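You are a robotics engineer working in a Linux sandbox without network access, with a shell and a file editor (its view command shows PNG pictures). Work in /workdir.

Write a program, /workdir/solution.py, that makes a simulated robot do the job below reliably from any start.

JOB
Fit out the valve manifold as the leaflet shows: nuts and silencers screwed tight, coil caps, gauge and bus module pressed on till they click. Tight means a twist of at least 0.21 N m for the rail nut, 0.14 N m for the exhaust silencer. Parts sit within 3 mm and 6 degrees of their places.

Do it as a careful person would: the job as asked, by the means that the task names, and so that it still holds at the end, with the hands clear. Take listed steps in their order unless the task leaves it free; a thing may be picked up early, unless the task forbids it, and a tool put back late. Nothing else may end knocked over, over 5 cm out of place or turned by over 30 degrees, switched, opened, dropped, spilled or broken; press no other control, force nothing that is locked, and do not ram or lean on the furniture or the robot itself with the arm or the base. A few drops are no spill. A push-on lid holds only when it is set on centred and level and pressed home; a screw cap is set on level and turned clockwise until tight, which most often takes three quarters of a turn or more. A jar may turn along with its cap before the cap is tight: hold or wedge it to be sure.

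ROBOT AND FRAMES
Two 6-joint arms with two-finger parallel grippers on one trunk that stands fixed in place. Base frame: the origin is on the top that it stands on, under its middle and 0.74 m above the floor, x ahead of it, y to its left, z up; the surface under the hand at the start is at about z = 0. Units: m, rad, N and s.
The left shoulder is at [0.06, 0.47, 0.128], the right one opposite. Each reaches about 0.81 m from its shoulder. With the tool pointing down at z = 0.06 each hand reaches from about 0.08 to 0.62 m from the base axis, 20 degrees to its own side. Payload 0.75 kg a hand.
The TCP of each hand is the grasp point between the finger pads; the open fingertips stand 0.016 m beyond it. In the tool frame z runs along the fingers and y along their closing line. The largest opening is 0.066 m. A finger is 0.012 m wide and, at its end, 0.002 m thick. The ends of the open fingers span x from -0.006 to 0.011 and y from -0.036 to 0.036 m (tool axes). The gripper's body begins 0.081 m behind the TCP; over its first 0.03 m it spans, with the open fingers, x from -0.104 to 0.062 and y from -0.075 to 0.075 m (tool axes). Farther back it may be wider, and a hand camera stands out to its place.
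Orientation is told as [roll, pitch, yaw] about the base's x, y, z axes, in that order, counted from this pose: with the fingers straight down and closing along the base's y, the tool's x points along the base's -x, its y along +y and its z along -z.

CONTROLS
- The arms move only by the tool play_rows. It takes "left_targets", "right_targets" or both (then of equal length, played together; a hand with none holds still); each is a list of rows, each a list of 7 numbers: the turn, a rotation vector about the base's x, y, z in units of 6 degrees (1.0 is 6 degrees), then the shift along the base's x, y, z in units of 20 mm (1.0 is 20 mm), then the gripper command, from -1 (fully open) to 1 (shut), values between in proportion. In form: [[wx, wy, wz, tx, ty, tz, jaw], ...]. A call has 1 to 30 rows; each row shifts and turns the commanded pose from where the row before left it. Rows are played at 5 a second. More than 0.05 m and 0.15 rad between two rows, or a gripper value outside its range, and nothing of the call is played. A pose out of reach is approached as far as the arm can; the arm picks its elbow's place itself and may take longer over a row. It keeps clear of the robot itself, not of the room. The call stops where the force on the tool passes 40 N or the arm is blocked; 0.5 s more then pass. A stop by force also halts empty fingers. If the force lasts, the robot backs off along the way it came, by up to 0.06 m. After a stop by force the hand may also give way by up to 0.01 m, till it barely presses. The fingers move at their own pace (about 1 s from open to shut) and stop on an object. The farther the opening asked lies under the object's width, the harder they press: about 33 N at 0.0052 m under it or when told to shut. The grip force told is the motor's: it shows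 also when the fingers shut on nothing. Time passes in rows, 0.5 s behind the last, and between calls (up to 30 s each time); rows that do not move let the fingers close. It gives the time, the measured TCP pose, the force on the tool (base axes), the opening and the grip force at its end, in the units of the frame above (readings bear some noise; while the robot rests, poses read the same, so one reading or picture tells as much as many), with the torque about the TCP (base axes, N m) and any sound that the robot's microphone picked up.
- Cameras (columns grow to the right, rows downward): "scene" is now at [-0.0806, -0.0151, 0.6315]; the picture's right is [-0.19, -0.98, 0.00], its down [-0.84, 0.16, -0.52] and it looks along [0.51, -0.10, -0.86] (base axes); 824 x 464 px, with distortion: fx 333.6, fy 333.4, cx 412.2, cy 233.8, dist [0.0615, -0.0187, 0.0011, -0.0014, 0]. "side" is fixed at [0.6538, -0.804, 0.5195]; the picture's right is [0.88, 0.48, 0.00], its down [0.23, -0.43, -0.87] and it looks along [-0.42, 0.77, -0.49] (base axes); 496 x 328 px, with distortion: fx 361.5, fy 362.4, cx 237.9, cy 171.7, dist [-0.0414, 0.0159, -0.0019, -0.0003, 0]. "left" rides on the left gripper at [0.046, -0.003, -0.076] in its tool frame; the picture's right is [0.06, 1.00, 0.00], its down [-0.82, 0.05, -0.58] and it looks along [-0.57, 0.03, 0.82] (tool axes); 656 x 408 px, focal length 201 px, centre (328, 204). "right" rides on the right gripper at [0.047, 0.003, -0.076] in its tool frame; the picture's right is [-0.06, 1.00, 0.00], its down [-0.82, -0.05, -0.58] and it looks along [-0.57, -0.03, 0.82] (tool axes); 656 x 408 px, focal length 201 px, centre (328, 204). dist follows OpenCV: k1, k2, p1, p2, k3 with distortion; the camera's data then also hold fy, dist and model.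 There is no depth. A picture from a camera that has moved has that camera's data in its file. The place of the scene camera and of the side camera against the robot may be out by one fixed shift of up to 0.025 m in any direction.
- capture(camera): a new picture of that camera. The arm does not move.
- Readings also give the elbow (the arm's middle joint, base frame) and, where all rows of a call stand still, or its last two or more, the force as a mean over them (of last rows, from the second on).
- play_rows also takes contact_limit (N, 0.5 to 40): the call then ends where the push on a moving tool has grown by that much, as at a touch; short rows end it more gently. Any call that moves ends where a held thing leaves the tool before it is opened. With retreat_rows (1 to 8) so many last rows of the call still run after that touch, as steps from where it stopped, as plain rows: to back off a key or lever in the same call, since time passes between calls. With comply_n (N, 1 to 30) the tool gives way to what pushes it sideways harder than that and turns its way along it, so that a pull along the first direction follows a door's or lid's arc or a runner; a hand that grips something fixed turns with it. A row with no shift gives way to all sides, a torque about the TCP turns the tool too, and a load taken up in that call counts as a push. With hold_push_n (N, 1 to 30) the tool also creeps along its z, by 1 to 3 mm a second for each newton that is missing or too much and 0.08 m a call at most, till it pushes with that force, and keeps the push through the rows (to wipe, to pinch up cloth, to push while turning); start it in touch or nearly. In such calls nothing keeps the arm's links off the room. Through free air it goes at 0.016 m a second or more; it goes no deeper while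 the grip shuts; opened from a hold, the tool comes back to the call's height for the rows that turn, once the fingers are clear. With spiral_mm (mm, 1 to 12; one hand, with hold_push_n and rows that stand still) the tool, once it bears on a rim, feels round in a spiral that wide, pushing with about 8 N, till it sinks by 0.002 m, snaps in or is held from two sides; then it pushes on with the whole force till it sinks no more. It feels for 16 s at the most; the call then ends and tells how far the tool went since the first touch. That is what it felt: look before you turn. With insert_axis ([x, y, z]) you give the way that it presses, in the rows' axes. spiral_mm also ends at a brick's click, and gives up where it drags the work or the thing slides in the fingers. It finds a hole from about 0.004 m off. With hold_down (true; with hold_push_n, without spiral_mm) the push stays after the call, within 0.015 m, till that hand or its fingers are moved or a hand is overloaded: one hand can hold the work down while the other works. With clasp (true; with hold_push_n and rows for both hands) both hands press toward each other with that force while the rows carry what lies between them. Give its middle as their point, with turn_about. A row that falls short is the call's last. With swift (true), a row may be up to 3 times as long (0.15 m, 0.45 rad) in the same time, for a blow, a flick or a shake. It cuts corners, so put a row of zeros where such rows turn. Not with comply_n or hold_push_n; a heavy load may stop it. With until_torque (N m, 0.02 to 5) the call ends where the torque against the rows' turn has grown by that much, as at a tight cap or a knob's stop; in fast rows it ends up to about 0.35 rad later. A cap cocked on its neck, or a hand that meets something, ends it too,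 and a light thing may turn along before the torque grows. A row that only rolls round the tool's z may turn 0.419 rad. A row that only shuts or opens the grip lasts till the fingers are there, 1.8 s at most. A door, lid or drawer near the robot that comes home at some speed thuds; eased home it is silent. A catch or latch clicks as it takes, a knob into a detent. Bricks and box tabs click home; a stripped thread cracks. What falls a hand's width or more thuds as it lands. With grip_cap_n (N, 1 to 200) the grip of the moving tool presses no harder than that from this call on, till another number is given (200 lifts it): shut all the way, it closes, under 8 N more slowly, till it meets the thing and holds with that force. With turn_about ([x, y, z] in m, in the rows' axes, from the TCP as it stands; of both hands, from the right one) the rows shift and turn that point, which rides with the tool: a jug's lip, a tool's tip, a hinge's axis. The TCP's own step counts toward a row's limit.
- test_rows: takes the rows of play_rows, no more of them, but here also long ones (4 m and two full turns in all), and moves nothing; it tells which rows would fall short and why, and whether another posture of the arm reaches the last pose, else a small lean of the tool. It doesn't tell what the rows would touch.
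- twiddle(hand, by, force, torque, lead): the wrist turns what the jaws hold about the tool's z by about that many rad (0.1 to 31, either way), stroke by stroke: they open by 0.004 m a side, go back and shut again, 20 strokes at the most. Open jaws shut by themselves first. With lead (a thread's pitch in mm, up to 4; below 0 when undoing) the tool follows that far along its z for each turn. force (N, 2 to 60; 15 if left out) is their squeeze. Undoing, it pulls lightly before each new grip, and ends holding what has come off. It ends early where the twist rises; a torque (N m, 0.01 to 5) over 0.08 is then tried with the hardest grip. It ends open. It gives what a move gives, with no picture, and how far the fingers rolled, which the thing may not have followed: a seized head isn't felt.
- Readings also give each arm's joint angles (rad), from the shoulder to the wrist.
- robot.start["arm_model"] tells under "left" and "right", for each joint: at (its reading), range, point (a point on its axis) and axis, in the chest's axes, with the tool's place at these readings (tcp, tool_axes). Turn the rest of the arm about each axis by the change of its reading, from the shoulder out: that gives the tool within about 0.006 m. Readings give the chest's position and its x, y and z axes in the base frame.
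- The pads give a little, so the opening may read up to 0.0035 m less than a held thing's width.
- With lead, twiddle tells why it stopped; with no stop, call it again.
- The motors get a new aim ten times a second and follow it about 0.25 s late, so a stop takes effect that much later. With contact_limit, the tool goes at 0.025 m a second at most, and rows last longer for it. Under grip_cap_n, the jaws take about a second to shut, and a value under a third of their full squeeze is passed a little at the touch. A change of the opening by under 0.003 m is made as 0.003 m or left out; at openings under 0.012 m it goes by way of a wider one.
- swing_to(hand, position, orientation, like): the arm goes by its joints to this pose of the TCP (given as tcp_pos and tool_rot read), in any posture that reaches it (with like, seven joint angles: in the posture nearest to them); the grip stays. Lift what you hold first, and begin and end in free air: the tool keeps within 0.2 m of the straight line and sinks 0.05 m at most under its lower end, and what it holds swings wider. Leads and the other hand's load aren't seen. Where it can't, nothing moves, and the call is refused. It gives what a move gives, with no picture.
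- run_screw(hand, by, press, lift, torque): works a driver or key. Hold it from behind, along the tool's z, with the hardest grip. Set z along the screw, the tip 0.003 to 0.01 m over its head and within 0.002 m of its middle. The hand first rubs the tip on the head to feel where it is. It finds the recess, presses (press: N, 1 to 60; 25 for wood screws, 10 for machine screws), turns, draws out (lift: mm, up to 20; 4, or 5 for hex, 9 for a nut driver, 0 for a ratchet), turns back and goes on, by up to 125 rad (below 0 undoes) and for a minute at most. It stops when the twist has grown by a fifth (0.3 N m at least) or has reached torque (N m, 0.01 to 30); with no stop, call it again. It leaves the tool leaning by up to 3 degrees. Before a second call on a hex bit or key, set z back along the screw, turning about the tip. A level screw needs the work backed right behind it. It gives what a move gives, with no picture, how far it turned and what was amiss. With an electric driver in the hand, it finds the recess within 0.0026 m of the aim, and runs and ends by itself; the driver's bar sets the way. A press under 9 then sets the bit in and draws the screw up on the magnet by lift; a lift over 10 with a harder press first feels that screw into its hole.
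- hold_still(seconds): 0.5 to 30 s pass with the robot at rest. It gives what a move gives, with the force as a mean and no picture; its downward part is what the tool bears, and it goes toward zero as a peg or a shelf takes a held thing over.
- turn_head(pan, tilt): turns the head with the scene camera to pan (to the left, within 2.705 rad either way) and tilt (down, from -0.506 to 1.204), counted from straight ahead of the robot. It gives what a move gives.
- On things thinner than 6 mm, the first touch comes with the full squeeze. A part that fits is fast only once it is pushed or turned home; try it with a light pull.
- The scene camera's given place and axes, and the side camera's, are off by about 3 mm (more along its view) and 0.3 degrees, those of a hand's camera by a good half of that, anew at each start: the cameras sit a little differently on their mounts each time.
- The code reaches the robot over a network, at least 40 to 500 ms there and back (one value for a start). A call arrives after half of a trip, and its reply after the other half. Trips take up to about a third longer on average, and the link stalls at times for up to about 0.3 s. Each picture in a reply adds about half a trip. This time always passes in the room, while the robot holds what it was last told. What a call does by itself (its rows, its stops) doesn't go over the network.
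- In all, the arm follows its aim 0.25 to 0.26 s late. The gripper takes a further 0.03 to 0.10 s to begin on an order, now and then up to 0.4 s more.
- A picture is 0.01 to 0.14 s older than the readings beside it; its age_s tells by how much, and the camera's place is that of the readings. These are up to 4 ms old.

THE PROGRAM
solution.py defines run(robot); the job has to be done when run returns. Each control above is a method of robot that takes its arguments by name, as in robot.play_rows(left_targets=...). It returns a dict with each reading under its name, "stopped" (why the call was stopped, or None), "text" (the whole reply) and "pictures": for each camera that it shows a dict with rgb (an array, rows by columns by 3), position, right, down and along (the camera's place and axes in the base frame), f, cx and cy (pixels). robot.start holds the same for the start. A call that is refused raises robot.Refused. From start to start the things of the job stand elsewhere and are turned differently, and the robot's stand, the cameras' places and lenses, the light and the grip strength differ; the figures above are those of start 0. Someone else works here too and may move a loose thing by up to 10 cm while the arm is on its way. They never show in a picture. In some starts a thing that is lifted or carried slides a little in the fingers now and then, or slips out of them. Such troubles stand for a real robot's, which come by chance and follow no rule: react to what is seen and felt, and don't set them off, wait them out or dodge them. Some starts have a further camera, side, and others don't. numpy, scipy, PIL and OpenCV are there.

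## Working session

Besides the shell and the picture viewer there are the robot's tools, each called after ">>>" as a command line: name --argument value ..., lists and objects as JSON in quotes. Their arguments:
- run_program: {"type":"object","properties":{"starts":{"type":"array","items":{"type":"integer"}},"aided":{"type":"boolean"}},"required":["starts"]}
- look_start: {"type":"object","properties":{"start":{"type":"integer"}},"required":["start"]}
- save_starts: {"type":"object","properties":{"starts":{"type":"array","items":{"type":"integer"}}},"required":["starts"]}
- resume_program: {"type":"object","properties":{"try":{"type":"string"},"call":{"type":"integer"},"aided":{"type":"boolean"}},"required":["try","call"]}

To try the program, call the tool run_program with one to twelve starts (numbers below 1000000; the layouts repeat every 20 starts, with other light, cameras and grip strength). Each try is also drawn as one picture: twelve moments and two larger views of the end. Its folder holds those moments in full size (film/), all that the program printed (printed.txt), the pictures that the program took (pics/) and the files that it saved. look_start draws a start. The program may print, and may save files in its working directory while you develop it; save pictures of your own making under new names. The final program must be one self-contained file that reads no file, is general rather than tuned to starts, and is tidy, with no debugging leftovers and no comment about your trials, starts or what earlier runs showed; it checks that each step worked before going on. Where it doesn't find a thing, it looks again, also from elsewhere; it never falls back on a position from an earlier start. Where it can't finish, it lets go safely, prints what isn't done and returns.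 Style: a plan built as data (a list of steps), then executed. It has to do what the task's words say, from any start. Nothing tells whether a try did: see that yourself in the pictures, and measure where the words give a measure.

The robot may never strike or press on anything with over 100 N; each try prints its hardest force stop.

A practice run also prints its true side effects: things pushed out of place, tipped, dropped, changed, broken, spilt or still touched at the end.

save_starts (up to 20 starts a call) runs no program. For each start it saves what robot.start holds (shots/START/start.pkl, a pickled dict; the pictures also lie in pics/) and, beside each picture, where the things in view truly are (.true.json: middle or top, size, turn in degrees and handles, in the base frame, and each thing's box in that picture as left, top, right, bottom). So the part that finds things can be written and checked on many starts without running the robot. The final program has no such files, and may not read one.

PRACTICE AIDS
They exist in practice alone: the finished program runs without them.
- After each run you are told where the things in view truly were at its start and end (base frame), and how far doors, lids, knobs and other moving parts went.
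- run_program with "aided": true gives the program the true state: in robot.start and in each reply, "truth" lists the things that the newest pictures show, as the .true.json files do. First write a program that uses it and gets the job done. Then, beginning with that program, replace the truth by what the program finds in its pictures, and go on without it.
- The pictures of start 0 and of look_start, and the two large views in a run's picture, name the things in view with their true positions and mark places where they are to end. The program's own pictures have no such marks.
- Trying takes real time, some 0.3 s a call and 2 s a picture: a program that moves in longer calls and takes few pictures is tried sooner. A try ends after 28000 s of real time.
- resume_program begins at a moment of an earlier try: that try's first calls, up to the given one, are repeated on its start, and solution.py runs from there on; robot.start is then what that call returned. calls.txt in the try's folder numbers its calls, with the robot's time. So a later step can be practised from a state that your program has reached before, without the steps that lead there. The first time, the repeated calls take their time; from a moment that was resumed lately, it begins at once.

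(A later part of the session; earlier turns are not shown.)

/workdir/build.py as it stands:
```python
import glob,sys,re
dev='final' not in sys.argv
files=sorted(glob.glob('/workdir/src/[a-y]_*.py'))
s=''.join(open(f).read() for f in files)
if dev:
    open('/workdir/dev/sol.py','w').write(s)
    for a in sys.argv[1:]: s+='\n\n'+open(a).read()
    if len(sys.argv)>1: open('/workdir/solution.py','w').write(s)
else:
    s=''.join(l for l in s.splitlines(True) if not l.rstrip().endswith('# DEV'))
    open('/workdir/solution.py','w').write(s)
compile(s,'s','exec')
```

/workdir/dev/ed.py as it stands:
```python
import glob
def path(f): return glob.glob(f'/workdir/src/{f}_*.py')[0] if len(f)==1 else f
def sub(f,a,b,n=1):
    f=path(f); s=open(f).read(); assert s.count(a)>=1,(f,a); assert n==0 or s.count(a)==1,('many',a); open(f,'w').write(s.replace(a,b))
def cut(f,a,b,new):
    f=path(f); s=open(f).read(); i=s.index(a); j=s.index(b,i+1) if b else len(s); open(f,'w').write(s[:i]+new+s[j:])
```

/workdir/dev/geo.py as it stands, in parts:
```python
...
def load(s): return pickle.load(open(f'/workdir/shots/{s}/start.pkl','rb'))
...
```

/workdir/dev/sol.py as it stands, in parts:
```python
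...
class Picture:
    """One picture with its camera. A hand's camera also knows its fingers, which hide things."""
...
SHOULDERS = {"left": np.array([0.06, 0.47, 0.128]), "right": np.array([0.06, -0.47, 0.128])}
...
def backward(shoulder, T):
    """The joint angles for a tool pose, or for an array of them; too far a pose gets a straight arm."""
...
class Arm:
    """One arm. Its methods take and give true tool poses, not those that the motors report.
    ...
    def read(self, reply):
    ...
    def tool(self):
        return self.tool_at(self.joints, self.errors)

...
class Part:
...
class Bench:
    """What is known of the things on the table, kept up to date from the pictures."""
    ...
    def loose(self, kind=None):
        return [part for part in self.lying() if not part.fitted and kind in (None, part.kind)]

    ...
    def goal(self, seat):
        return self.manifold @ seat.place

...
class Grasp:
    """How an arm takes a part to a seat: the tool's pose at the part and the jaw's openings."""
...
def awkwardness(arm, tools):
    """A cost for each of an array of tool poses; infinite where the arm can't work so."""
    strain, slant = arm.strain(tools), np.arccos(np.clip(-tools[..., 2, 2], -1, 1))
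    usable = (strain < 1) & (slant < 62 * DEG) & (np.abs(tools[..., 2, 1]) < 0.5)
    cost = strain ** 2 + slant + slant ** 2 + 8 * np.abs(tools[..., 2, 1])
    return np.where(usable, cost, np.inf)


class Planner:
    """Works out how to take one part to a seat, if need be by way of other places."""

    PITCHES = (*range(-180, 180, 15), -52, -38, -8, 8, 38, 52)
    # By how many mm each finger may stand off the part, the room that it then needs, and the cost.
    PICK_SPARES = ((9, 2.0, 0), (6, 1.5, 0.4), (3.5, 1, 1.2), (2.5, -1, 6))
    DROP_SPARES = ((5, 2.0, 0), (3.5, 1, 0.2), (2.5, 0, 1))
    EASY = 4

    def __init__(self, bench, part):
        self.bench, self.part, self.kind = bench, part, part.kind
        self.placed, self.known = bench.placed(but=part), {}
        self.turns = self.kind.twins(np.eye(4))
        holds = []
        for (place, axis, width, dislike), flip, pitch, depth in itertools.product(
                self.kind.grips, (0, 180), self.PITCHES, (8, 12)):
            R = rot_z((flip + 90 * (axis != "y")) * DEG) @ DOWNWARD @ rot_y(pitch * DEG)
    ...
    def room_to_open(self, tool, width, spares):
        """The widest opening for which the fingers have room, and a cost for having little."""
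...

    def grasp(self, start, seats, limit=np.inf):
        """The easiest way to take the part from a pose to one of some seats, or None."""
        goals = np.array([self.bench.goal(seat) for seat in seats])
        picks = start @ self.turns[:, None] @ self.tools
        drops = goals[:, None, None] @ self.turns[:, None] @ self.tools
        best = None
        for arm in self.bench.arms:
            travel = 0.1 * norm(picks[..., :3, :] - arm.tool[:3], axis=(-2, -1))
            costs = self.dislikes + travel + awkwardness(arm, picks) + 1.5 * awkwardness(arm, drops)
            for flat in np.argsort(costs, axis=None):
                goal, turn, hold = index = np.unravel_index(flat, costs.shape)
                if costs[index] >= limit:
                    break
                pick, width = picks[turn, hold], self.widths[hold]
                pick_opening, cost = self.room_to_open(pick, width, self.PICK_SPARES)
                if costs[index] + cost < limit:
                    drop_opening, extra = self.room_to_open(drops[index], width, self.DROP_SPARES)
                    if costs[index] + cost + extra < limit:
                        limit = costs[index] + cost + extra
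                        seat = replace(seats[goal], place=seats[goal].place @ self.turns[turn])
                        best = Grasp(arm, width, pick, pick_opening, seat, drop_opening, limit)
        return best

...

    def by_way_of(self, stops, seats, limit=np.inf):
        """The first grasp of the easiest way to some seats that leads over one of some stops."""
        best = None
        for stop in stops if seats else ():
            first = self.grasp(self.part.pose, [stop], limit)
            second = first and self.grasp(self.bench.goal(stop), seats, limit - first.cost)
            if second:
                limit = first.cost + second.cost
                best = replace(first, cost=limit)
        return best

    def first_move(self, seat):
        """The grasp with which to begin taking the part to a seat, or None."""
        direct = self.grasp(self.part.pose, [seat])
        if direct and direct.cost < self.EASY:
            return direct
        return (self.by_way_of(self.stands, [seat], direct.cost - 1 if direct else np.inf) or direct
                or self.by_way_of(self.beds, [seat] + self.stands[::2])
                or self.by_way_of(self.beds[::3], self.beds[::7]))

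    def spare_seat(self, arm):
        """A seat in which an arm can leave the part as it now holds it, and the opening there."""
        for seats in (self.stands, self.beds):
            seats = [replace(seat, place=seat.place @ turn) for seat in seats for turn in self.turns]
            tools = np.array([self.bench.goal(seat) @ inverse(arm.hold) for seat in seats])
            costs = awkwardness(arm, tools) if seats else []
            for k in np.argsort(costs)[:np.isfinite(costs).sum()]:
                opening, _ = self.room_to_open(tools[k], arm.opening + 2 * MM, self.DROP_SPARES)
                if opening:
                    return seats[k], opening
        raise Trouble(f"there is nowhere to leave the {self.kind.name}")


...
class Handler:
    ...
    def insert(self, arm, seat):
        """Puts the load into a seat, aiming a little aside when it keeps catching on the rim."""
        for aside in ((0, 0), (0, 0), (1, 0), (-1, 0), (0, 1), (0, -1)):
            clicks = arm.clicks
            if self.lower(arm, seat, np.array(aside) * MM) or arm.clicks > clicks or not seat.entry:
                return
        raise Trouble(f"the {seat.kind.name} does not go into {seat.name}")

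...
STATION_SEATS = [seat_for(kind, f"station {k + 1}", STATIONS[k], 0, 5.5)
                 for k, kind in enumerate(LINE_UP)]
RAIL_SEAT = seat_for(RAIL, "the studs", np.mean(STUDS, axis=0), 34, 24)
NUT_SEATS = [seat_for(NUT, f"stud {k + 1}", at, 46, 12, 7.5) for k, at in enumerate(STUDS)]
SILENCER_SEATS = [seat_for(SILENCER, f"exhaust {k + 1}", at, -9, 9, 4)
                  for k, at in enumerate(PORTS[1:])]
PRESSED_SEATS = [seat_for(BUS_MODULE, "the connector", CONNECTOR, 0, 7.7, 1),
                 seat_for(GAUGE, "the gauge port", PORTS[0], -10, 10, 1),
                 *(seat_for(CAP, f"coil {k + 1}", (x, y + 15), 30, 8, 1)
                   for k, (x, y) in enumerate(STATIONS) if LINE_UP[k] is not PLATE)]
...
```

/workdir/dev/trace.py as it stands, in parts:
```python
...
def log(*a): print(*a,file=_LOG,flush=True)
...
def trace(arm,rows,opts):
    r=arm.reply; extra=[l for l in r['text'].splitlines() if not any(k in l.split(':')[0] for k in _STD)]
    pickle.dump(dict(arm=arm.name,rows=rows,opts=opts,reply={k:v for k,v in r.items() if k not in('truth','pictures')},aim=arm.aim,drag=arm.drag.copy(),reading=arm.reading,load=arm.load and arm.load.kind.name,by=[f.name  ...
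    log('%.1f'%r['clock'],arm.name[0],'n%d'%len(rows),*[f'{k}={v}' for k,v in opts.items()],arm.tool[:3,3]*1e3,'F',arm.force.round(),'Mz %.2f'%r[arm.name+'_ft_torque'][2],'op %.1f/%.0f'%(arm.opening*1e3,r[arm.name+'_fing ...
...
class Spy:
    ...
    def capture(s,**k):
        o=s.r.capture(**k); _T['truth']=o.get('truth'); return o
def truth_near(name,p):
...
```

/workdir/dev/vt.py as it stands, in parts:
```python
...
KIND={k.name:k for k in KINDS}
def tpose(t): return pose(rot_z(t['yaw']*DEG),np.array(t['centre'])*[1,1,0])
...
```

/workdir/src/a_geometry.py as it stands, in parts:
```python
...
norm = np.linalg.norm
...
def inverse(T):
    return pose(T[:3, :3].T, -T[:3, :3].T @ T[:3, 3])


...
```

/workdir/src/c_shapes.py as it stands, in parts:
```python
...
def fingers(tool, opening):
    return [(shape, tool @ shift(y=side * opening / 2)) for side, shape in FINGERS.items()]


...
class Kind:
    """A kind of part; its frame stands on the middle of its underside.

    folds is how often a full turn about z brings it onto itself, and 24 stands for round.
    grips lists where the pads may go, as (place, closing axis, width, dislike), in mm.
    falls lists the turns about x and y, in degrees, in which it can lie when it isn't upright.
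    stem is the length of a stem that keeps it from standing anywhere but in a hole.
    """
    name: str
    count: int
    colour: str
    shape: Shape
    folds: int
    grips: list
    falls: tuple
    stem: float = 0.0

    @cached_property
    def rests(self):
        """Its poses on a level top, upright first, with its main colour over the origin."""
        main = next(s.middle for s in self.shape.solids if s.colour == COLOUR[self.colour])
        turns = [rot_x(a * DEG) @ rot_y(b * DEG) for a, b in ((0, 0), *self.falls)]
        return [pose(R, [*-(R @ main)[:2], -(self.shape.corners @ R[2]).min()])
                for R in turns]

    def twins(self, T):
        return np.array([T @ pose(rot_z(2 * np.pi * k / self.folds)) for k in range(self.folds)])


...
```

```bash
cd /workdir && cat > /tmp/e.py <<'E'
import sys; sys.path.insert(0,'/workdir/dev')
from ed import *
cut('h','    def grasp(self','    @cached_property\n    def free_spots','''    def roomiest(self, tools, costs, width, spares, limit):
        """The cost, index and opening of the cheapest of some tool poses, counting their room."""
        best = np.inf, None, None
        for k in np.argsort(costs):
            if costs[k] >= min(limit, best[0]):
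                break
            opening, extra = self.room_to_open(tools[k], width, spares)
            if costs[k] + extra < best[0]:
                best = costs[k] + extra, k, opening
        return best

    def grasp(self, start, seats, limit=np.inf):
        """The easiest way to take the part from a pose to one of some seats, or None."""
        seats = self.twins(seats)
        picks = start @ self.turns @ self.tools[:, None]
        drops = np.array([self.bench.goal(seat) for seat in seats]) @ self.tools[:, None]
        best = None
        for arm in self.bench.arms:
            travel = 0.1 * norm(picks[..., :3, :] - arm.tool[:3], axis=(-2, -1))
            pick_costs = awkwardness(arm, picks) + travel + self.dislikes[:, None]
            drop_costs = 1.5 * awkwardness(arm, drops)
            bounds = pick_costs.min(1) + drop_costs.min(1)
            for hold in np.argsort(bounds):
                if bounds[hold] >= limit:
                    break
                width = self.widths[hold]
                cost, pick, pick_opening = self.roomiest(
                    picks[hold], pick_costs[hold], width, self.PICK_SPARES, limit)
                extra, drop, drop_opening = self.roomiest(
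                    drops[hold], drop_costs[hold], width, self.DROP_SPARES, limit - cost)
                if cost + extra < limit:
                    limit = cost + extra
                    best = Grasp(arm, width, picks[hold, pick], pick_opening, seats[drop],
                                 drop_opening, limit)
        return best

    def twins(self, seats):
        return [replace(seat, place=seat.place @ turn) for seat in seats for turn in self.turns]

''')
sub('h','''        for seats in (self.stands, self.beds):
            seats = [replace(seat, place=seat.place @ turn) for seat in seats for turn in self.turns]
''','''        for seats in map(self.twins, (self.stands, self.beds)):
''')
sub('h','def grasp(self, start, seats, limit=np.inf)','def grasp(self, start, seats, limit=HOPELESS)')
sub('h','def by_way_of(self, stops, seats, limit=np.inf)','def by_way_of(self, stops, seats, limit=HOPELESS)')
sub('h','direct.cost - 1 if direct else np.inf) or direct','direct.cost - 1 if direct else self.HOPELESS)\n                or direct')
sub('h','    EASY = 4\n','    EASY, HOPELESS = 4, 50\n')
sub('h','''    cost = strain ** 2 + slant + slant ** 2 + 8 * np.abs(tools[..., 2, 1])
''','''    roll = backward(arm.shoulder, tools)[..., 5]
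    cost = strain ** 2 + slant + slant ** 2 + 8 * np.abs(tools[..., 2, 1]) + 0.02 * roll ** 2
''')
E
python /tmp/e.py && python build.py dev/trace.py && cat > dev/t15.py <<'E'
from vt import *
sol.off=lambda *a:'';sol.truth_near=lambda *a:''
for s in range(20):
    R=type('R',(),{});R.start=pickle.load(open(f'../shots/{s}/start.pkl','rb'))
    M,L=pickle.load(open(f'ml{s}.pkl','rb'))
    tr=json.load(open(f'../shots/{s}/pics/000_scene.true.json'))['things']
    arms=[Arm(R,h) for h in SHOULDERS];arms[0].elbow_room=M[1,3]+.17;arms[1].elbow_room=.17-M[1,3];b=Bench(arms,M,L);b.parts=[Part(KIND[t['name']],tpose(t)) for t in tr if t['name'] in KIND]
    out=f'{s}';t0=time.time()
    for seat in STATION_SEATS+[RAIL_SEAT]+NUT_SEATS+SILENCER_SEATS+PRESSED_SEATS[2:]:
        ps=[Planner(b,p) for p in b.loose(seat.kind)]
        if not ps: out+=' ?';continue
        pl=min(ps,key=lambda pl:(g:=pl.grasp(pl.part.pose,[seat])) and g.cost or 99)
        gr=pl.first_move(seat)
        out+=' X' if not gr else ' %s%.1f%s'%(gr.arm.name[0],gr.cost,'*'*(gr.seat.name!=seat.name))
        pl.part.pose=b.goal(seat);pl.part.fitted=True
    print(out,'%.0fs'%(time.time()-t0),flush=True)
E
cd dev && OMP_NUM_THREADS=1 python t15.py
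```

```text
0 l0.7 l1.1 l1.8 l2.7* r0.7 l1.0* X l0.0 r3.2 r0.0 r0.1 r0.1 r0.3 r1.0 r1.5 r2.5 4s
1 l0.8 l1.0 l1.1 l0.9 l1.5 l1.5* l2.9 l1.2 l2.8 r0.1 r0.6 r1.9 r0.7 r0.3 r0.1 r1.3 3s
2 l0.7 l0.9 l1.1 l1.0 l2.5 r1.4 r0.6 l0.0 r0.1 r0.0 r2.2 r0.1 r0.3 r0.3 r0.1 r0.5 1s
3 l0.8 l1.2 l0.9 l1.0 l0.7 l1.5 l0.6 l0.1 r0.7 r0.1 r0.5 l1.1 r0.3 r0.3 r1.4 r2.0 2s
4 l0.8 l0.9 l0.9 l1.0 l1.6 l1.2* r2.6 l0.0 l2.6 r0.0 r1.1 l0.1 r1.1 r0.3 r0.1 r0.5 3s
5 l0.8 l0.9 l1.0 l1.6 l0.6 l1.8 l1.1 l0.0 l0.0 l0.1 r0.0 l2.6 r3.1 r2.0 r0.1 r0.3 1s
6 l0.7 l1.3 l1.0 l1.5 l1.4 l1.4 r8.2 l0.0 l1.1 r0.1 r0.1 l0.6 l1.3 r1.9 r0.2 r0.7 2s
7 l0.9 l1.1 l1.7 l1.3 l1.6 l1.8* l0.9 l0.0 l2.7 r0.0 r0.8 r1.9 r0.7 r0.3 r0.2 r1.6 3s
8 l0.9 r1.1 r0.9 l1.3* l2.8* r4.0 r2.0 l0.0 X r0.0 r0.7 r0.1 r0.3 r0.3 r2.2 X 5s
9 l0.9 l0.9 l1.1 l1.1 l0.5 l2.0 r2.2 l0.0 l0.1 l0.0 r0.1 l0.1 l0.4 l0.9 r0.9 r0.4 1s
10 l0.7 l0.9 l0.9 l0.9 l0.7 l2.4 l0.6 l0.1 l1.8 r0.0 r0.1 r1.7 r0.4 r0.3 r0.8 r5.0 2s
11 l0.7 r0.9 l1.6 l2.0 l0.9* l1.2* r0.7 l0.0 l0.4* r0.0 r0.9 r0.1 r0.4 r0.5 r0.6 r1.4 4s
12 l0.7 l1.0 l0.9 l1.2 l0.6 l1.8 l1.1 l0.1 l1.2 r0.1 r0.7 l0.8 r0.7 r0.3 r0.1 r0.5 1s
13 l0.9 l0.8 r1.2 l2.0 l0.7 l2.3 r0.6 l0.2 l1.3 r0.1 r1.1 r1.7 r0.3 r0.3 r0.1 r2.0 2s
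14 l0.8 l1.0 l1.2 l0.9 l1.9* l1.9 l0.8 l0.0 l2.6 r0.0 r0.1 r2.1 r1.2 r0.3 r0.1 r0.7 2s
15 l0.7 l1.7 l1.8 l1.1* l2.3* l3.4* r1.1 l0.1 r3.2 r0.0 r0.1 r0.1 r0.3 r0.3 r0.3 r2.1 3s
16 l0.7 l1.2 l0.8 l0.9 l2.5 l1.7 r0.9 l0.5 l1.2 r0.1 r1.6 l0.1 l0.8 r0.3 r0.4 l1.2 2s
17 l0.8 l1.1 l0.9 r1.2 l2.5 l3.4 l0.6 l0.0 r0.1 r0.0 r0.0 r0.1 r0.3 r0.9 r1.8 r3.4 2s
18 l0.7 l1.1 l0.9 l1.8 l1.7 l1.8 r1.4 l0.0 l2.6 r0.0 r1.8 l0.1 r1.4 r0.3 r0.7 r7.1 2s
19 l0.8 l0.8 l0.9 l1.1 l0.7 l3.8 l0.6 l0.0 r0.5 r0.2 r1.3 r0.5 r0.3 r0.7 r1.6 r2.3 1s
```

>>> run_program --starts '[20,28,26,51,35,38]' --aided true

```text
start 20: the program crashed; ended at 15 s after 5 calls; force stops 0; side effects: none; picture: runs/014_start20/film.png
truly, at the start (base frame, m): blue valve middle [0.396, 0.154, 0.019], turned -156.0 degrees; green valve middle [0.152, 0.025, 0.019], turned 63.0 degrees; blue valve middle [0.129, 0.17, 0.019], turned -66.0 degrees; blanking plate middle [0.159, 0.34, 0.017], turned -28.0 degrees; green valve middle [0.217, 0.048, 0.019], turned -21.0 degrees; blue valve middle [0.304, 0.197, 0.019], turned -111.0 degrees; clamp rail middle [0.43, -0.164, 0.006], turned -87.0 degrees; coil cap middle [0.246, -0.396, 0.013], turned -30.0 degrees; coil cap middle [0.113, -0.357, 0.013], turned -103.0 degrees; coil cap middle [0.226, -0.224, 0.013], turned 50.0 degrees; coil cap middle [0.233, -0.034, 0.013], turned -165.0 degrees; coil cap middle [0.206, -0.398, 0.013], turned -24.0 degrees; rail nut middle [0.374, 0.228, 0.008], turned 166.0 degrees; rail nut middle [0.472, 0.067, 0.008], turned -10.0 degrees; exhaust silencer middle [0.342, -0.323, 0.024], turned -80.0 degrees; exhaust silencer middle [0.292, -0.507, 0.024], turned -31.0 degrees
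truly, at the end (base frame, m): blue valve middle [0.396, 0.154, 0.019], turned -156.0 degrees; green valve middle [0.152, 0.025, 0.019], turned 63.0 degrees; blue valve middle [0.129, 0.17, 0.019], turned -66.0 degrees; blanking plate middle [0.159, 0.34, 0.017], turned -28.0 degrees; green valve middle [0.217, 0.048, 0.019], turned -21.0 degrees; blue valve middle [0.304, 0.197, 0.019], turned -111.0 degrees; clamp rail middle [0.43, -0.164, 0.006], turned -87.0 degrees; coil cap middle [0.246, -0.396, 0.013], turned -30.0 degrees; coil cap middle [0.113, -0.357, 0.013], turned -103.0 degrees; coil cap middle [0.226, -0.224, 0.013], turned 50.0 degrees; coil cap middle [0.233, -0.034, 0.013], turned -165.0 degrees; coil cap middle [0.206, -0.398, 0.013], turned -24.0 degrees; rail nut middle [0.374, 0.228, 0.008], turned 166.0 degrees; rail nut middle [0.472, 0.067, 0.008], turned -10.0 degrees; exhaust silencer middle [0.342, -0.323, 0.024], turned -80.0 degrees; exhaust silencer middle [0.292, -0.507, 0.024], turned -31.0 degrees
Traceback (most recent call last):
  File "solution.py", line 2066, in run
    if attempt(fitter, *step):
       ~~~~~~~^^^^^^^^^^^^^^^
  File "solution.py", line 2050, in attempt
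    action(fitter, *seats)
    ~~~~~~^^^^^^^^^^^^^^^^
  File "solution.py", line 1623, in get_bearings
    self.calibrate(arm)
    ~~~~~~~~~~~~~~^^^^^
  File "solution.py", line 1634, in calibrate
    self.bench.look(arm)
    ~~~~~~~~~~~~~~~^^^^^
  File "solution.py", line 1289, in look
    picture = arm.picture(self.placed())
  File "solution.py", line 1013, in picture
    self.read(self.robot.capture(camera=self.name))
    ~~~~~~~~~^^^^^^^^^^^^^^^^^^^^^^^^^^^^^^^^^^^^^^
  File "solution.py", line 849, in read
    roll, pitch, yaw = reply[f"{self.name}_tool_rot"]
                       ~~~~~^^^^^^^^^^^^^^^^^^^^^^^^^
KeyError: 'left_tool_rot'

start 28: the program crashed; ended at 14 s after 5 calls; force stops 0; side effects: none; picture: runs/014_start28/film.png
truly, at the start (base frame, m): blue valve middle [0.343, 0.363, 0.019], turned -36.0 degrees; green valve middle [0.097, 0.315, 0.019], turned 142.0 degrees; blue valve middle [0.101, 0.091, 0.019], turned 174.0 degrees; blanking plate middle [0.093, 0.22, 0.017], turned 146.0 degrees; green valve middle [0.189, 0.042, 0.019], turned -25.0 degrees; blue valve middle [0.268, 0.191, 0.019], turned -173.0 degrees; clamp rail middle [0.515, -0.041, 0.006], turned 84.0 degrees; coil cap middle [0.183, -0.536, 0.013], turned 10.0 degrees; coil cap middle [0.436, -0.348, 0.013], turned 148.0 degrees; coil cap middle [0.306, -0.312, 0.013], turned 58.0 degrees; coil cap middle [0.191, -0.094, 0.013], turned -40.0 degrees; coil cap middle [0.318, -0.385, 0.013], turned -17.0 degrees; rail nut middle [0.433, -0.006, 0.008], turned 53.0 degrees; rail nut middle [0.517, 0.193, 0.008], turned 9.0 degrees; exhaust silencer middle [0.364, -0.602, 0.024], turned -4.0 degrees; exhaust silencer middle [0.219, -0.361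, 0.024], turned -139.0 degrees
truly, at the end (base frame, m): blue valve middle [0.343, 0.363, 0.019], turned -36.0 degrees; green valve middle [0.097, 0.315, 0.019], turned 142.0 degrees; blue valve middle [0.101, 0.091, 0.019], turned 174.0 degrees; blanking plate middle [0.093, 0.22, 0.017], turned 146.0 degrees; green valve middle [0.189, 0.042, 0.019], turned -25.0 degrees; blue valve middle [0.268, 0.191, 0.019], turned -173.0 degrees; clamp rail middle [0.515, -0.041, 0.006], turned 84.0 degrees; coil cap middle [0.183, -0.536, 0.013], turned 10.0 degrees; coil cap middle [0.436, -0.348, 0.013], turned 148.0 degrees; coil cap middle [0.306, -0.312, 0.013], turned 58.0 degrees; coil cap middle [0.191, -0.094, 0.013], turned -40.0 degrees; coil cap middle [0.318, -0.385, 0.013], turned -17.0 degrees; rail nut middle [0.433, -0.006, 0.008], turned 53.0 degrees; rail nut middle [0.517, 0.193, 0.008], turned 9.0 degrees; exhaust silencer middle [0.364, -0.602, 0.024], turned -4.0 degrees; exhaust silencer middle [0.219, -0.361, 0.024], turned -139.0 degrees
Traceback (most recent call last):
  File "solution.py", line 2066, in run
    if attempt(fitter, *step):
       ~~~~~~~^^^^^^^^^^^^^^^
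  File "solution.py", line 2050, in attempt
    action(fitter, *seats)
    ~~~~~~^^^^^^^^^^^^^^^^
  File "solution.py", line 1623, in get_bearings
    self.calibrate(arm)
    ~~~~~~~~~~~~~~^^^^^
  File "solution.py", line 1634, in calibrate
    self.bench.look(arm)
    ~~~~~~~~~~~~~~~^^^^^
  File "solution.py", line 1289, in look
    picture = arm.picture(self.placed())
  File "solution.py", line 1013, in picture
    self.read(self.robot.capture(camera=self.name))
    ~~~~~~~~~^^^^^^^^^^^^^^^^^^^^^^^^^^^^^^^^^^^^^^
  File "solution.py", line 849, in read
    roll, pitch, yaw = reply[f"{self.name}_tool_rot"]
                       ~~~~~^^^^^^^^^^^^^^^^^^^^^^^^^
KeyError: 'left_tool_rot'

start 26: the program crashed; ended at 10 s after 5 calls; force stops 0; side effects: none; picture: runs/014_start26/film.png
truly, at the start (base frame, m): blue valve middle [0.554, 0.316, 0.019], turned -56.0 degrees; green valve middle [0.279, 0.454, 0.019], turned 82.0 degrees; blue valve middle [0.363, 0.26, 0.019], turned -87.0 degrees; blanking plate middle [0.191, 0.336, 0.017], turned -12.0 degrees; green valve middle [0.641, 0.375, 0.019], turned -91.0 degrees; blue valve middle [0.3, 0.33, 0.019], turned -67.0 degrees; clamp rail middle [0.442, -0.006, 0.006], turned -84.0 degrees; coil cap middle [0.339, -0.277, 0.013], turned 170.0 degrees; coil cap middle [0.25, -0.014, 0.013], turned 136.0 degrees; coil cap middle [0.364, -0.17, 0.013], turned -125.0 degrees; coil cap middle [0.152, -0.279, 0.013], turned 4.0 degrees; coil cap middle [0.084, -0.118, 0.013], turned -30.0 degrees; rail nut middle [0.498, 0.189, 0.008], turned -116.0 degrees; rail nut middle [0.228, 0.131, 0.008], turned -176.0 degrees; exhaust silencer middle [0.227, -0.237, 0.024], turned -75.0 degrees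; exhaust silencer middle [0.183, 0.044, 0.024], turned 3.0 degrees
truly, at the end (base frame, m): blue valve middle [0.554, 0.316, 0.019], turned -56.0 degrees; green valve middle [0.279, 0.454, 0.019], turned 82.0 degrees; blue valve middle [0.363, 0.26, 0.019], turned -87.0 degrees; blanking plate middle [0.191, 0.336, 0.017], turned -12.0 degrees; green valve middle [0.641, 0.375, 0.019], turned -91.0 degrees; blue valve middle [0.3, 0.33, 0.019], turned -67.0 degrees; clamp rail middle [0.442, -0.006, 0.006], turned -84.0 degrees; coil cap middle [0.339, -0.277, 0.013], turned 170.0 degrees; coil cap middle [0.25, -0.014, 0.013], turned 136.0 degrees; coil cap middle [0.364, -0.17, 0.013], turned -125.0 degrees; coil cap middle [0.152, -0.279, 0.013], turned 4.0 degrees; coil cap middle [0.084, -0.118, 0.013], turned -30.0 degrees; rail nut middle [0.498, 0.189, 0.008], turned -116.0 degrees; rail nut middle [0.228, 0.131, 0.008], turned -176.0 degrees; exhaust silencer middle [0.227, -0.237, 0.024], turned -75.0 degrees; exhaust silencer middle [0.183, 0.044, 0.024], turned 3.0 degrees
Traceback (most recent call last):
  File "solution.py", line 2066, in run
    if attempt(fitter, *step):
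       ~~~~~~~^^^^^^^^^^^^^^^
  File "solution.py", line 2050, in attempt
    action(fitter, *seats)
    ~~~~~~^^^^^^^^^^^^^^^^
  File "solution.py", line 1623, in get_bearings
    self.calibrate(arm)
    ~~~~~~~~~~~~~~^^^^^
  File "solution.py", line 1634, in calibrate
    self.bench.look(arm)
    ~~~~~~~~~~~~~~~^^^^^
  File "solution.py", line 1289, in look
    picture = arm.picture(self.placed())
  File "solution.py", line 1013, in picture
    self.read(self.robot.capture(camera=self.name))
    ~~~~~~~~~^^^^^^^^^^^^^^^^^^^^^^^^^^^^^^^^^^^^^^
  File "solution.py", line 849, in read
    roll, pitch, yaw = reply[f"{self.name}_tool_rot"]
                       ~~~~~^^^^^^^^^^^^^^^^^^^^^^^^^
KeyError: 'left_tool_rot'

start 51: the program crashed; ended at 13 s after 5 calls; force stops 0; side effects: none; picture: runs/014_start51/film.png
truly, at the start (base frame, m): blue valve middle [0.165, 0.192, 0.019], turned 126.0 degrees; green valve middle [0.214, -0.036, 0.019], turned 151.0 degrees; blue valve middle [0.261, 0.14, 0.019], turned 50.0 degrees; blanking plate middle [0.433, 0.219, 0.017], turned -9.0 degrees; green valve middle [0.199, 0.302, 0.019], turned -59.0 degrees; blue valve middle [0.175, 0.1, 0.019], turned -130.0 degrees; clamp rail middle [0.47, -0.227, 0.006], turned -82.0 degrees; coil cap middle [0.571, -0.323, 0.013], turned -161.0 degrees; coil cap middle [0.241, -0.108, 0.013], turned -118.0 degrees; coil cap middle [0.29, -0.357, 0.013], turned -26.0 degrees; coil cap middle [0.024, -0.299, 0.013], turned -96.0 degrees; coil cap middle [0.292, -0.452, 0.013], turned -38.0 degrees; rail nut middle [0.316, 0.202, 0.008], turned 29.0 degrees; rail nut middle [0.571, 0.251, 0.008], turned 59.0 degrees; exhaust silencer middle [0.464, -0.464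, 0.024], turned 65.0 degrees; exhaust silencer middle [0.228, -0.402, 0.024], turned -126.0 degrees
truly, at the end (base frame, m): blue valve middle [0.165, 0.192, 0.019], turned 126.0 degrees; green valve middle [0.214, -0.036, 0.019], turned 151.0 degrees; blue valve middle [0.261, 0.14, 0.019], turned 50.0 degrees; blanking plate middle [0.433, 0.219, 0.017], turned -9.0 degrees; green valve middle [0.199, 0.302, 0.019], turned -59.0 degrees; blue valve middle [0.175, 0.1, 0.019], turned -130.0 degrees; clamp rail middle [0.47, -0.227, 0.006], turned -82.0 degrees; coil cap middle [0.571, -0.323, 0.013], turned -161.0 degrees; coil cap middle [0.241, -0.108, 0.013], turned -118.0 degrees; coil cap middle [0.29, -0.357, 0.013], turned -26.0 degrees; coil cap middle [0.024, -0.299, 0.013], turned -96.0 degrees; coil cap middle [0.292, -0.452, 0.013], turned -38.0 degrees; rail nut middle [0.316, 0.202, 0.008], turned 29.0 degrees; rail nut middle [0.571, 0.251, 0.008], turned 59.0 degrees; exhaust silencer middle [0.464, -0.464, 0.024], turned 65.0 degrees; exhaust silencer middle [0.228, -0.402, 0.024], turned -126.0 degrees
Traceback (most recent call last):
  File "solution.py", line 2066, in run
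    if attempt(fitter, *step):
       ~~~~~~~^^^^^^^^^^^^^^^
  File "solution.py", line 2050, in attempt
    action(fitter, *seats)
    ~~~~~~^^^^^^^^^^^^^^^^
  File "solution.py", line 1623, in get_bearings
    self.calibrate(arm)
    ~~~~~~~~~~~~~~^^^^^
  File "solution.py", line 1634, in calibrate
    self.bench.look(arm)
    ~~~~~~~~~~~~~~~^^^^^
  File "solution.py", line 1289, in look
    picture = arm.picture(self.placed())
  File "solution.py", line 1013, in picture
    self.read(self.robot.capture(camera=self.name))
    ~~~~~~~~~^^^^^^^^^^^^^^^^^^^^^^^^^^^^^^^^^^^^^^
  File "solution.py", line 849, in read
    roll, pitch, yaw = reply[f"{self.name}_tool_rot"]
                       ~~~~~^^^^^^^^^^^^^^^^^^^^^^^^^
KeyError: 'left_tool_rot'

start 35: the program crashed; ended at 12 s after 5 calls; force stops 0; side effects: none; picture: runs/014_start35/film.png
truly, at the start (base frame, m): blue valve middle [0.629, 0.102, 0.019], turned -131.0 degrees; green valve middle [0.212, 0.373, 0.019], turned -41.0 degrees; blue valve middle [0.37, 0.15, 0.019], turned -86.0 degrees; blanking plate middle [0.458, 0.194, 0.017], turned 110.0 degrees; green valve middle [0.219, 0.287, 0.019], turned -64.0 degrees; blue valve middle [0.241, 0.206, 0.019], turned -36.0 degrees; clamp rail middle [0.447, -0.411, 0.006], turned 81.0 degrees; coil cap middle [0.297, -0.44, 0.013], turned 36.0 degrees; coil cap middle [0.248, -0.284, 0.013], turned -116.0 degrees; coil cap middle [0.209, -0.451, 0.013], turned 53.0 degrees; coil cap middle [0.238, -0.157, 0.013], turned 65.0 degrees; coil cap middle [0.254, -0.362, 0.013], turned -79.0 degrees; rail nut middle [0.245, 0.051, 0.008], turned -60.0 degrees; rail nut middle [0.428, 0.043, 0.008], turned -31.0 degrees; exhaust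 silencer middle [0.351, -0.47, 0.024], turned 95.0 degrees; exhaust silencer middle [0.191, -0.129, 0.024], turned 130.0 degrees
truly, at the end (base frame, m): blue valve middle [0.629, 0.102, 0.019], turned -131.0 degrees; green valve middle [0.212, 0.373, 0.019], turned -41.0 degrees; blue valve middle [0.37, 0.15, 0.019], turned -86.0 degrees; blanking plate middle [0.458, 0.194, 0.017], turned 110.0 degrees; green valve middle [0.219, 0.287, 0.019], turned -64.0 degrees; blue valve middle [0.241, 0.206, 0.019], turned -36.0 degrees; clamp rail middle [0.447, -0.411, 0.006], turned 81.0 degrees; coil cap middle [0.297, -0.44, 0.013], turned 36.0 degrees; coil cap middle [0.248, -0.284, 0.013], turned -116.0 degrees; coil cap middle [0.209, -0.451, 0.013], turned 53.0 degrees; coil cap middle [0.238, -0.157, 0.013], turned 65.0 degrees; coil cap middle [0.254, -0.362, 0.013], turned -79.0 degrees; rail nut middle [0.245, 0.051, 0.008], turned -60.0 degrees; rail nut middle [0.428, 0.043, 0.008], turned -31.0 degrees; exhaust silencer middle [0.351, -0.47, 0.024], turned 95.0 degrees; exhaust silencer middle [0.191, -0.129, 0.024], turned 130.0 degrees
Traceback (most recent call last):
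  File "solution.py", line 2066, in run
    if attempt(fitter, *step):
       ~~~~~~~^^^^^^^^^^^^^^^
  File "solution.py", line 2050, in attempt
    action(fitter, *seats)
    ~~~~~~^^^^^^^^^^^^^^^^
  File "solution.py", line 1623, in get_bearings
    self.calibrate(arm)
    ~~~~~~~~~~~~~~^^^^^
  File "solution.py", line 1634, in calibrate
    self.bench.look(arm)
    ~~~~~~~~~~~~~~~^^^^^
  File "solution.py", line 1289, in look
    picture = arm.picture(self.placed())
  File "solution.py", line 1013, in picture
    self.read(self.robot.capture(camera=self.name))
    ~~~~~~~~~^^^^^^^^^^^^^^^^^^^^^^^^^^^^^^^^^^^^^^
  File "solution.py", line 849, in read
    roll, pitch, yaw = reply[f"{self.name}_tool_rot"]
                       ~~~~~^^^^^^^^^^^^^^^^^^^^^^^^^
KeyError: 'left_tool_rot'

start 38: the program crashed; ended at 12 s after 5 calls; force stops 0; side effects: none; picture: runs/014_start38/film.png
truly, at the start (base frame, m): blue valve middle [0.497, 0.321, 0.019], turned 38.0 degrees; green valve middle [0.514, 0.233, 0.019], turned 11.0 degrees; blue valve middle [0.395, 0.239, 0.019], turned -61.0 degrees; blanking plate middle [0.667, 0.322, 0.017], turned -88.0 degrees; green valve middle [0.184, -0.006, 0.019], turned -166.0 degrees; blue valve middle [0.346, 0.4, 0.019], turned -107.0 degrees; clamp rail middle [0.487, -0.04, 0.006], turned -92.0 degrees; coil cap middle [0.155, -0.194, 0.013], turned 40.0 degrees; coil cap middle [0.443, -0.283, 0.013], turned 167.0 degrees; coil cap middle [0.426, -0.179, 0.013], turned 109.0 degrees; coil cap middle [0.231, -0.021, 0.013], turned -113.0 degrees; coil cap middle [0.363, -0.197, 0.013], turned 69.0 degrees; rail nut middle [0.337, 0.299, 0.008], turned -54.0 degrees; rail nut middle [0.185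, 0.371, 0.008], turned 168.0 degrees; exhaust silencer middle [0.23, -0.091, 0.024], turned -13.0 degrees; exhaust silencer middle [0.197, -0.449, 0.024], turned 99.0 degrees
truly, at the end (base frame, m): blue valve middle [0.497, 0.321, 0.019], turned 38.0 degrees; green valve middle [0.514, 0.233, 0.019], turned 11.0 degrees; blue valve middle [0.395, 0.239, 0.019], turned -61.0 degrees; blanking plate middle [0.667, 0.322, 0.017], turned -88.0 degrees; green valve middle [0.184, -0.006, 0.019], turned -166.0 degrees; blue valve middle [0.346, 0.4, 0.019], turned -107.0 degrees; clamp rail middle [0.487, -0.04, 0.006], turned -92.0 degrees; coil cap middle [0.155, -0.194, 0.013], turned 40.0 degrees; coil cap middle [0.443, -0.283, 0.013], turned 167.0 degrees; coil cap middle [0.426, -0.179, 0.013], turned 109.0 degrees; coil cap middle [0.231, -0.021, 0.013], turned -113.0 degrees; coil cap middle [0.363, -0.197, 0.013], turned 69.0 degrees; rail nut middle [0.337, 0.299, 0.008], turned -54.0 degrees; rail nut middle [0.185, 0.371, 0.008], turned 168.0 degrees; exhaust silencer middle [0.23, -0.091, 0.024], turned -13.0 degrees; exhaust silencer middle [0.197, -0.449, 0.024], turned 99.0 degrees
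Traceback (most recent call last):
  File "solution.py", line 2066, in run
    if attempt(fitter, *step):
       ~~~~~~~^^^^^^^^^^^^^^^
  File "solution.py", line 2050, in attempt
    action(fitter, *seats)
    ~~~~~~^^^^^^^^^^^^^^^^
  File "solution.py", line 1623, in get_bearings
    self.calibrate(arm)
    ~~~~~~~~~~~~~~^^^^^
  File "solution.py", line 1634, in calibrate
    self.bench.look(arm)
    ~~~~~~~~~~~~~~~^^^^^
  File "solution.py", line 1289, in look
    picture = arm.picture(self.placed())
  File "solution.py", line 1013, in picture
    self.read(self.robot.capture(camera=self.name))
    ~~~~~~~~~^^^^^^^^^^^^^^^^^^^^^^^^^^^^^^^^^^^^^^
  File "solution.py", line 849, in read
    roll, pitch, yaw = reply[f"{self.name}_tool_rot"]
                       ~~~~~^^^^^^^^^^^^^^^^^^^^^^^^^
KeyError: 'left_tool_rot'
```

```bash
cd /workdir && rm -rf runs/014* && cat > /tmp/e.py <<'E'
import sys; sys.path.insert(0,'/workdir/dev')
from ed import *
sub('e','''        self.read(self.robot.capture(camera=self.name))
        return Picture(self.reply["pictures"][self.name], self.tool @ self.mount,
                       fingers(inverse(self.mount), self.opening), placed)
''','''        data = self.robot.capture(camera=self.name)["pictures"][self.name]
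        own = fingers(inverse(self.mount), self.opening)
        return Picture(data, self.tool @ self.mount, own, placed)
''')
sub('/workdir/dev/trace.py',"_T['truth']=o.get('truth'); return o","_T['truth']=o.get('truth'); ('heard' in o['text']) and log('CAPTURE',o['text']); return o")
E
python /tmp/e.py && python build.py dev/trace.py
```

```text
(no output)
```

>>> run_program --starts '[20]' --aided true

```text
start 20: the program ran to its end; ended at 505 s after 281 calls; force stops 0; side effects: none; picture: runs/015_start20/film.png
truly, at the start (base frame, m): blue valve middle [0.396, 0.154, 0.019], turned -156.0 degrees; green valve middle [0.152, 0.025, 0.019], turned 63.0 degrees; blue valve middle [0.129, 0.17, 0.019], turned -66.0 degrees; blanking plate middle [0.159, 0.34, 0.017], turned -28.0 degrees; green valve middle [0.217, 0.048, 0.019], turned -21.0 degrees; blue valve middle [0.304, 0.197, 0.019], turned -111.0 degrees; clamp rail middle [0.43, -0.164, 0.006], turned -87.0 degrees; coil cap middle [0.246, -0.396, 0.013], turned -30.0 degrees; coil cap middle [0.113, -0.357, 0.013], turned -103.0 degrees; coil cap middle [0.226, -0.224, 0.013], turned 50.0 degrees; coil cap middle [0.233, -0.034, 0.013], turned -165.0 degrees; coil cap middle [0.206, -0.398, 0.013], turned -24.0 degrees; rail nut middle [0.374, 0.228, 0.008], turned 166.0 degrees; rail nut middle [0.472, 0.067, 0.008], turned -10.0 degrees; exhaust silencer middle [0.342, -0.323, 0.024], turned -80.0 degrees; exhaust silencer middle [0.292, -0.507, 0.024], turned -31.0 degrees
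truly, at the end (base frame, m): blue valve middle [0.315, -0.185, 0.047], turned -90.0 degrees; green valve middle [0.315, -0.151, 0.047], turned -90.0 degrees; blue valve middle [0.315, -0.083, 0.047], turned -90.0 degrees; blanking plate middle [0.315, -0.117, 0.045], turned -90.0 degrees; green valve middle [0.315, -0.049, 0.047], turned -90.0 degrees; blue valve middle [0.315, -0.015, 0.047], turned -90.0 degrees; clamp rail middle [0.43, -0.164, 0.006], turned -87.0 degrees; coil cap middle [0.246, -0.396, 0.013], turned -30.0 degrees; coil cap middle [0.113, -0.357, 0.013], turned -103.0 degrees; coil cap middle [0.226, -0.224, 0.013], turned 50.0 degrees; coil cap middle [0.233, -0.034, 0.013], turned -165.0 degrees; coil cap middle [0.206, -0.398, 0.013], turned -24.0 degrees; rail nut middle [0.374, 0.228, 0.008], turned 166.0 degrees; rail nut middle [0.472, 0.067, 0.008], turned -10.0 degrees; exhaust silencer middle [0.342, -0.323, 0.024], turned -80.0 degrees; exhaust silencer middle [0.292, -0.507, 0.024], turned -31.0 degrees
set on blanking plate (station 4): the blanking plate is not where it was
set on clamp rail (the studs): no clamp rail was found that can be gripped
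set on clamp rail (the studs): no clamp rail was found that can be gripped
set on clamp rail (the studs): no clamp rail was found that can be gripped
set on clamp rail (the studs): no clamp rail was found that can be gripped
set on clamp rail (the studs): no clamp rail was found that can be gripped
set on clamp rail (the studs): no clamp rail was found that can be gripped
set on clamp rail (the studs): no clamp rail was found that can be gripped
set on clamp rail (the studs): no clamp rail was found that can be gripped
Not done: set on clamp rail (the studs)
Not done: set on rail nut (stud 1)
Not done: run down rail nut (stud 1)
Not done: set on rail nut (stud 2)
Not done: tighten rail nut (stud 2)
Not done: tighten rail nut (stud 1)
Not done: set on exhaust silencer (exhaust 1)
Not done: tighten exhaust silencer (exhaust 1)
Not done: set on exhaust silencer (exhaust 2)
Not done: tighten exhaust silencer (exhaust 2)
Not done: press on bus module (the connector)
Not done: press on gauge (the gauge port)
Not done: press on coil cap (coil 1)
Not done: press on coil cap (coil 2)
Not done: press on coil cap (coil 3)
Not done: press on coil cap (coil 5)
Not done: press on coil cap (coil 6)
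Not done: inspect rail nut (stud 1), rail nut (stud 2), exhaust silencer (exhaust 1), exhaust silencer (exhaust 2), bus module (the connector), gauge (the gauge port), coil cap (coil 1), coil cap (coil 2), coil cap (coil 3), coil cap (coil 5), coil cap (coil 6)
```

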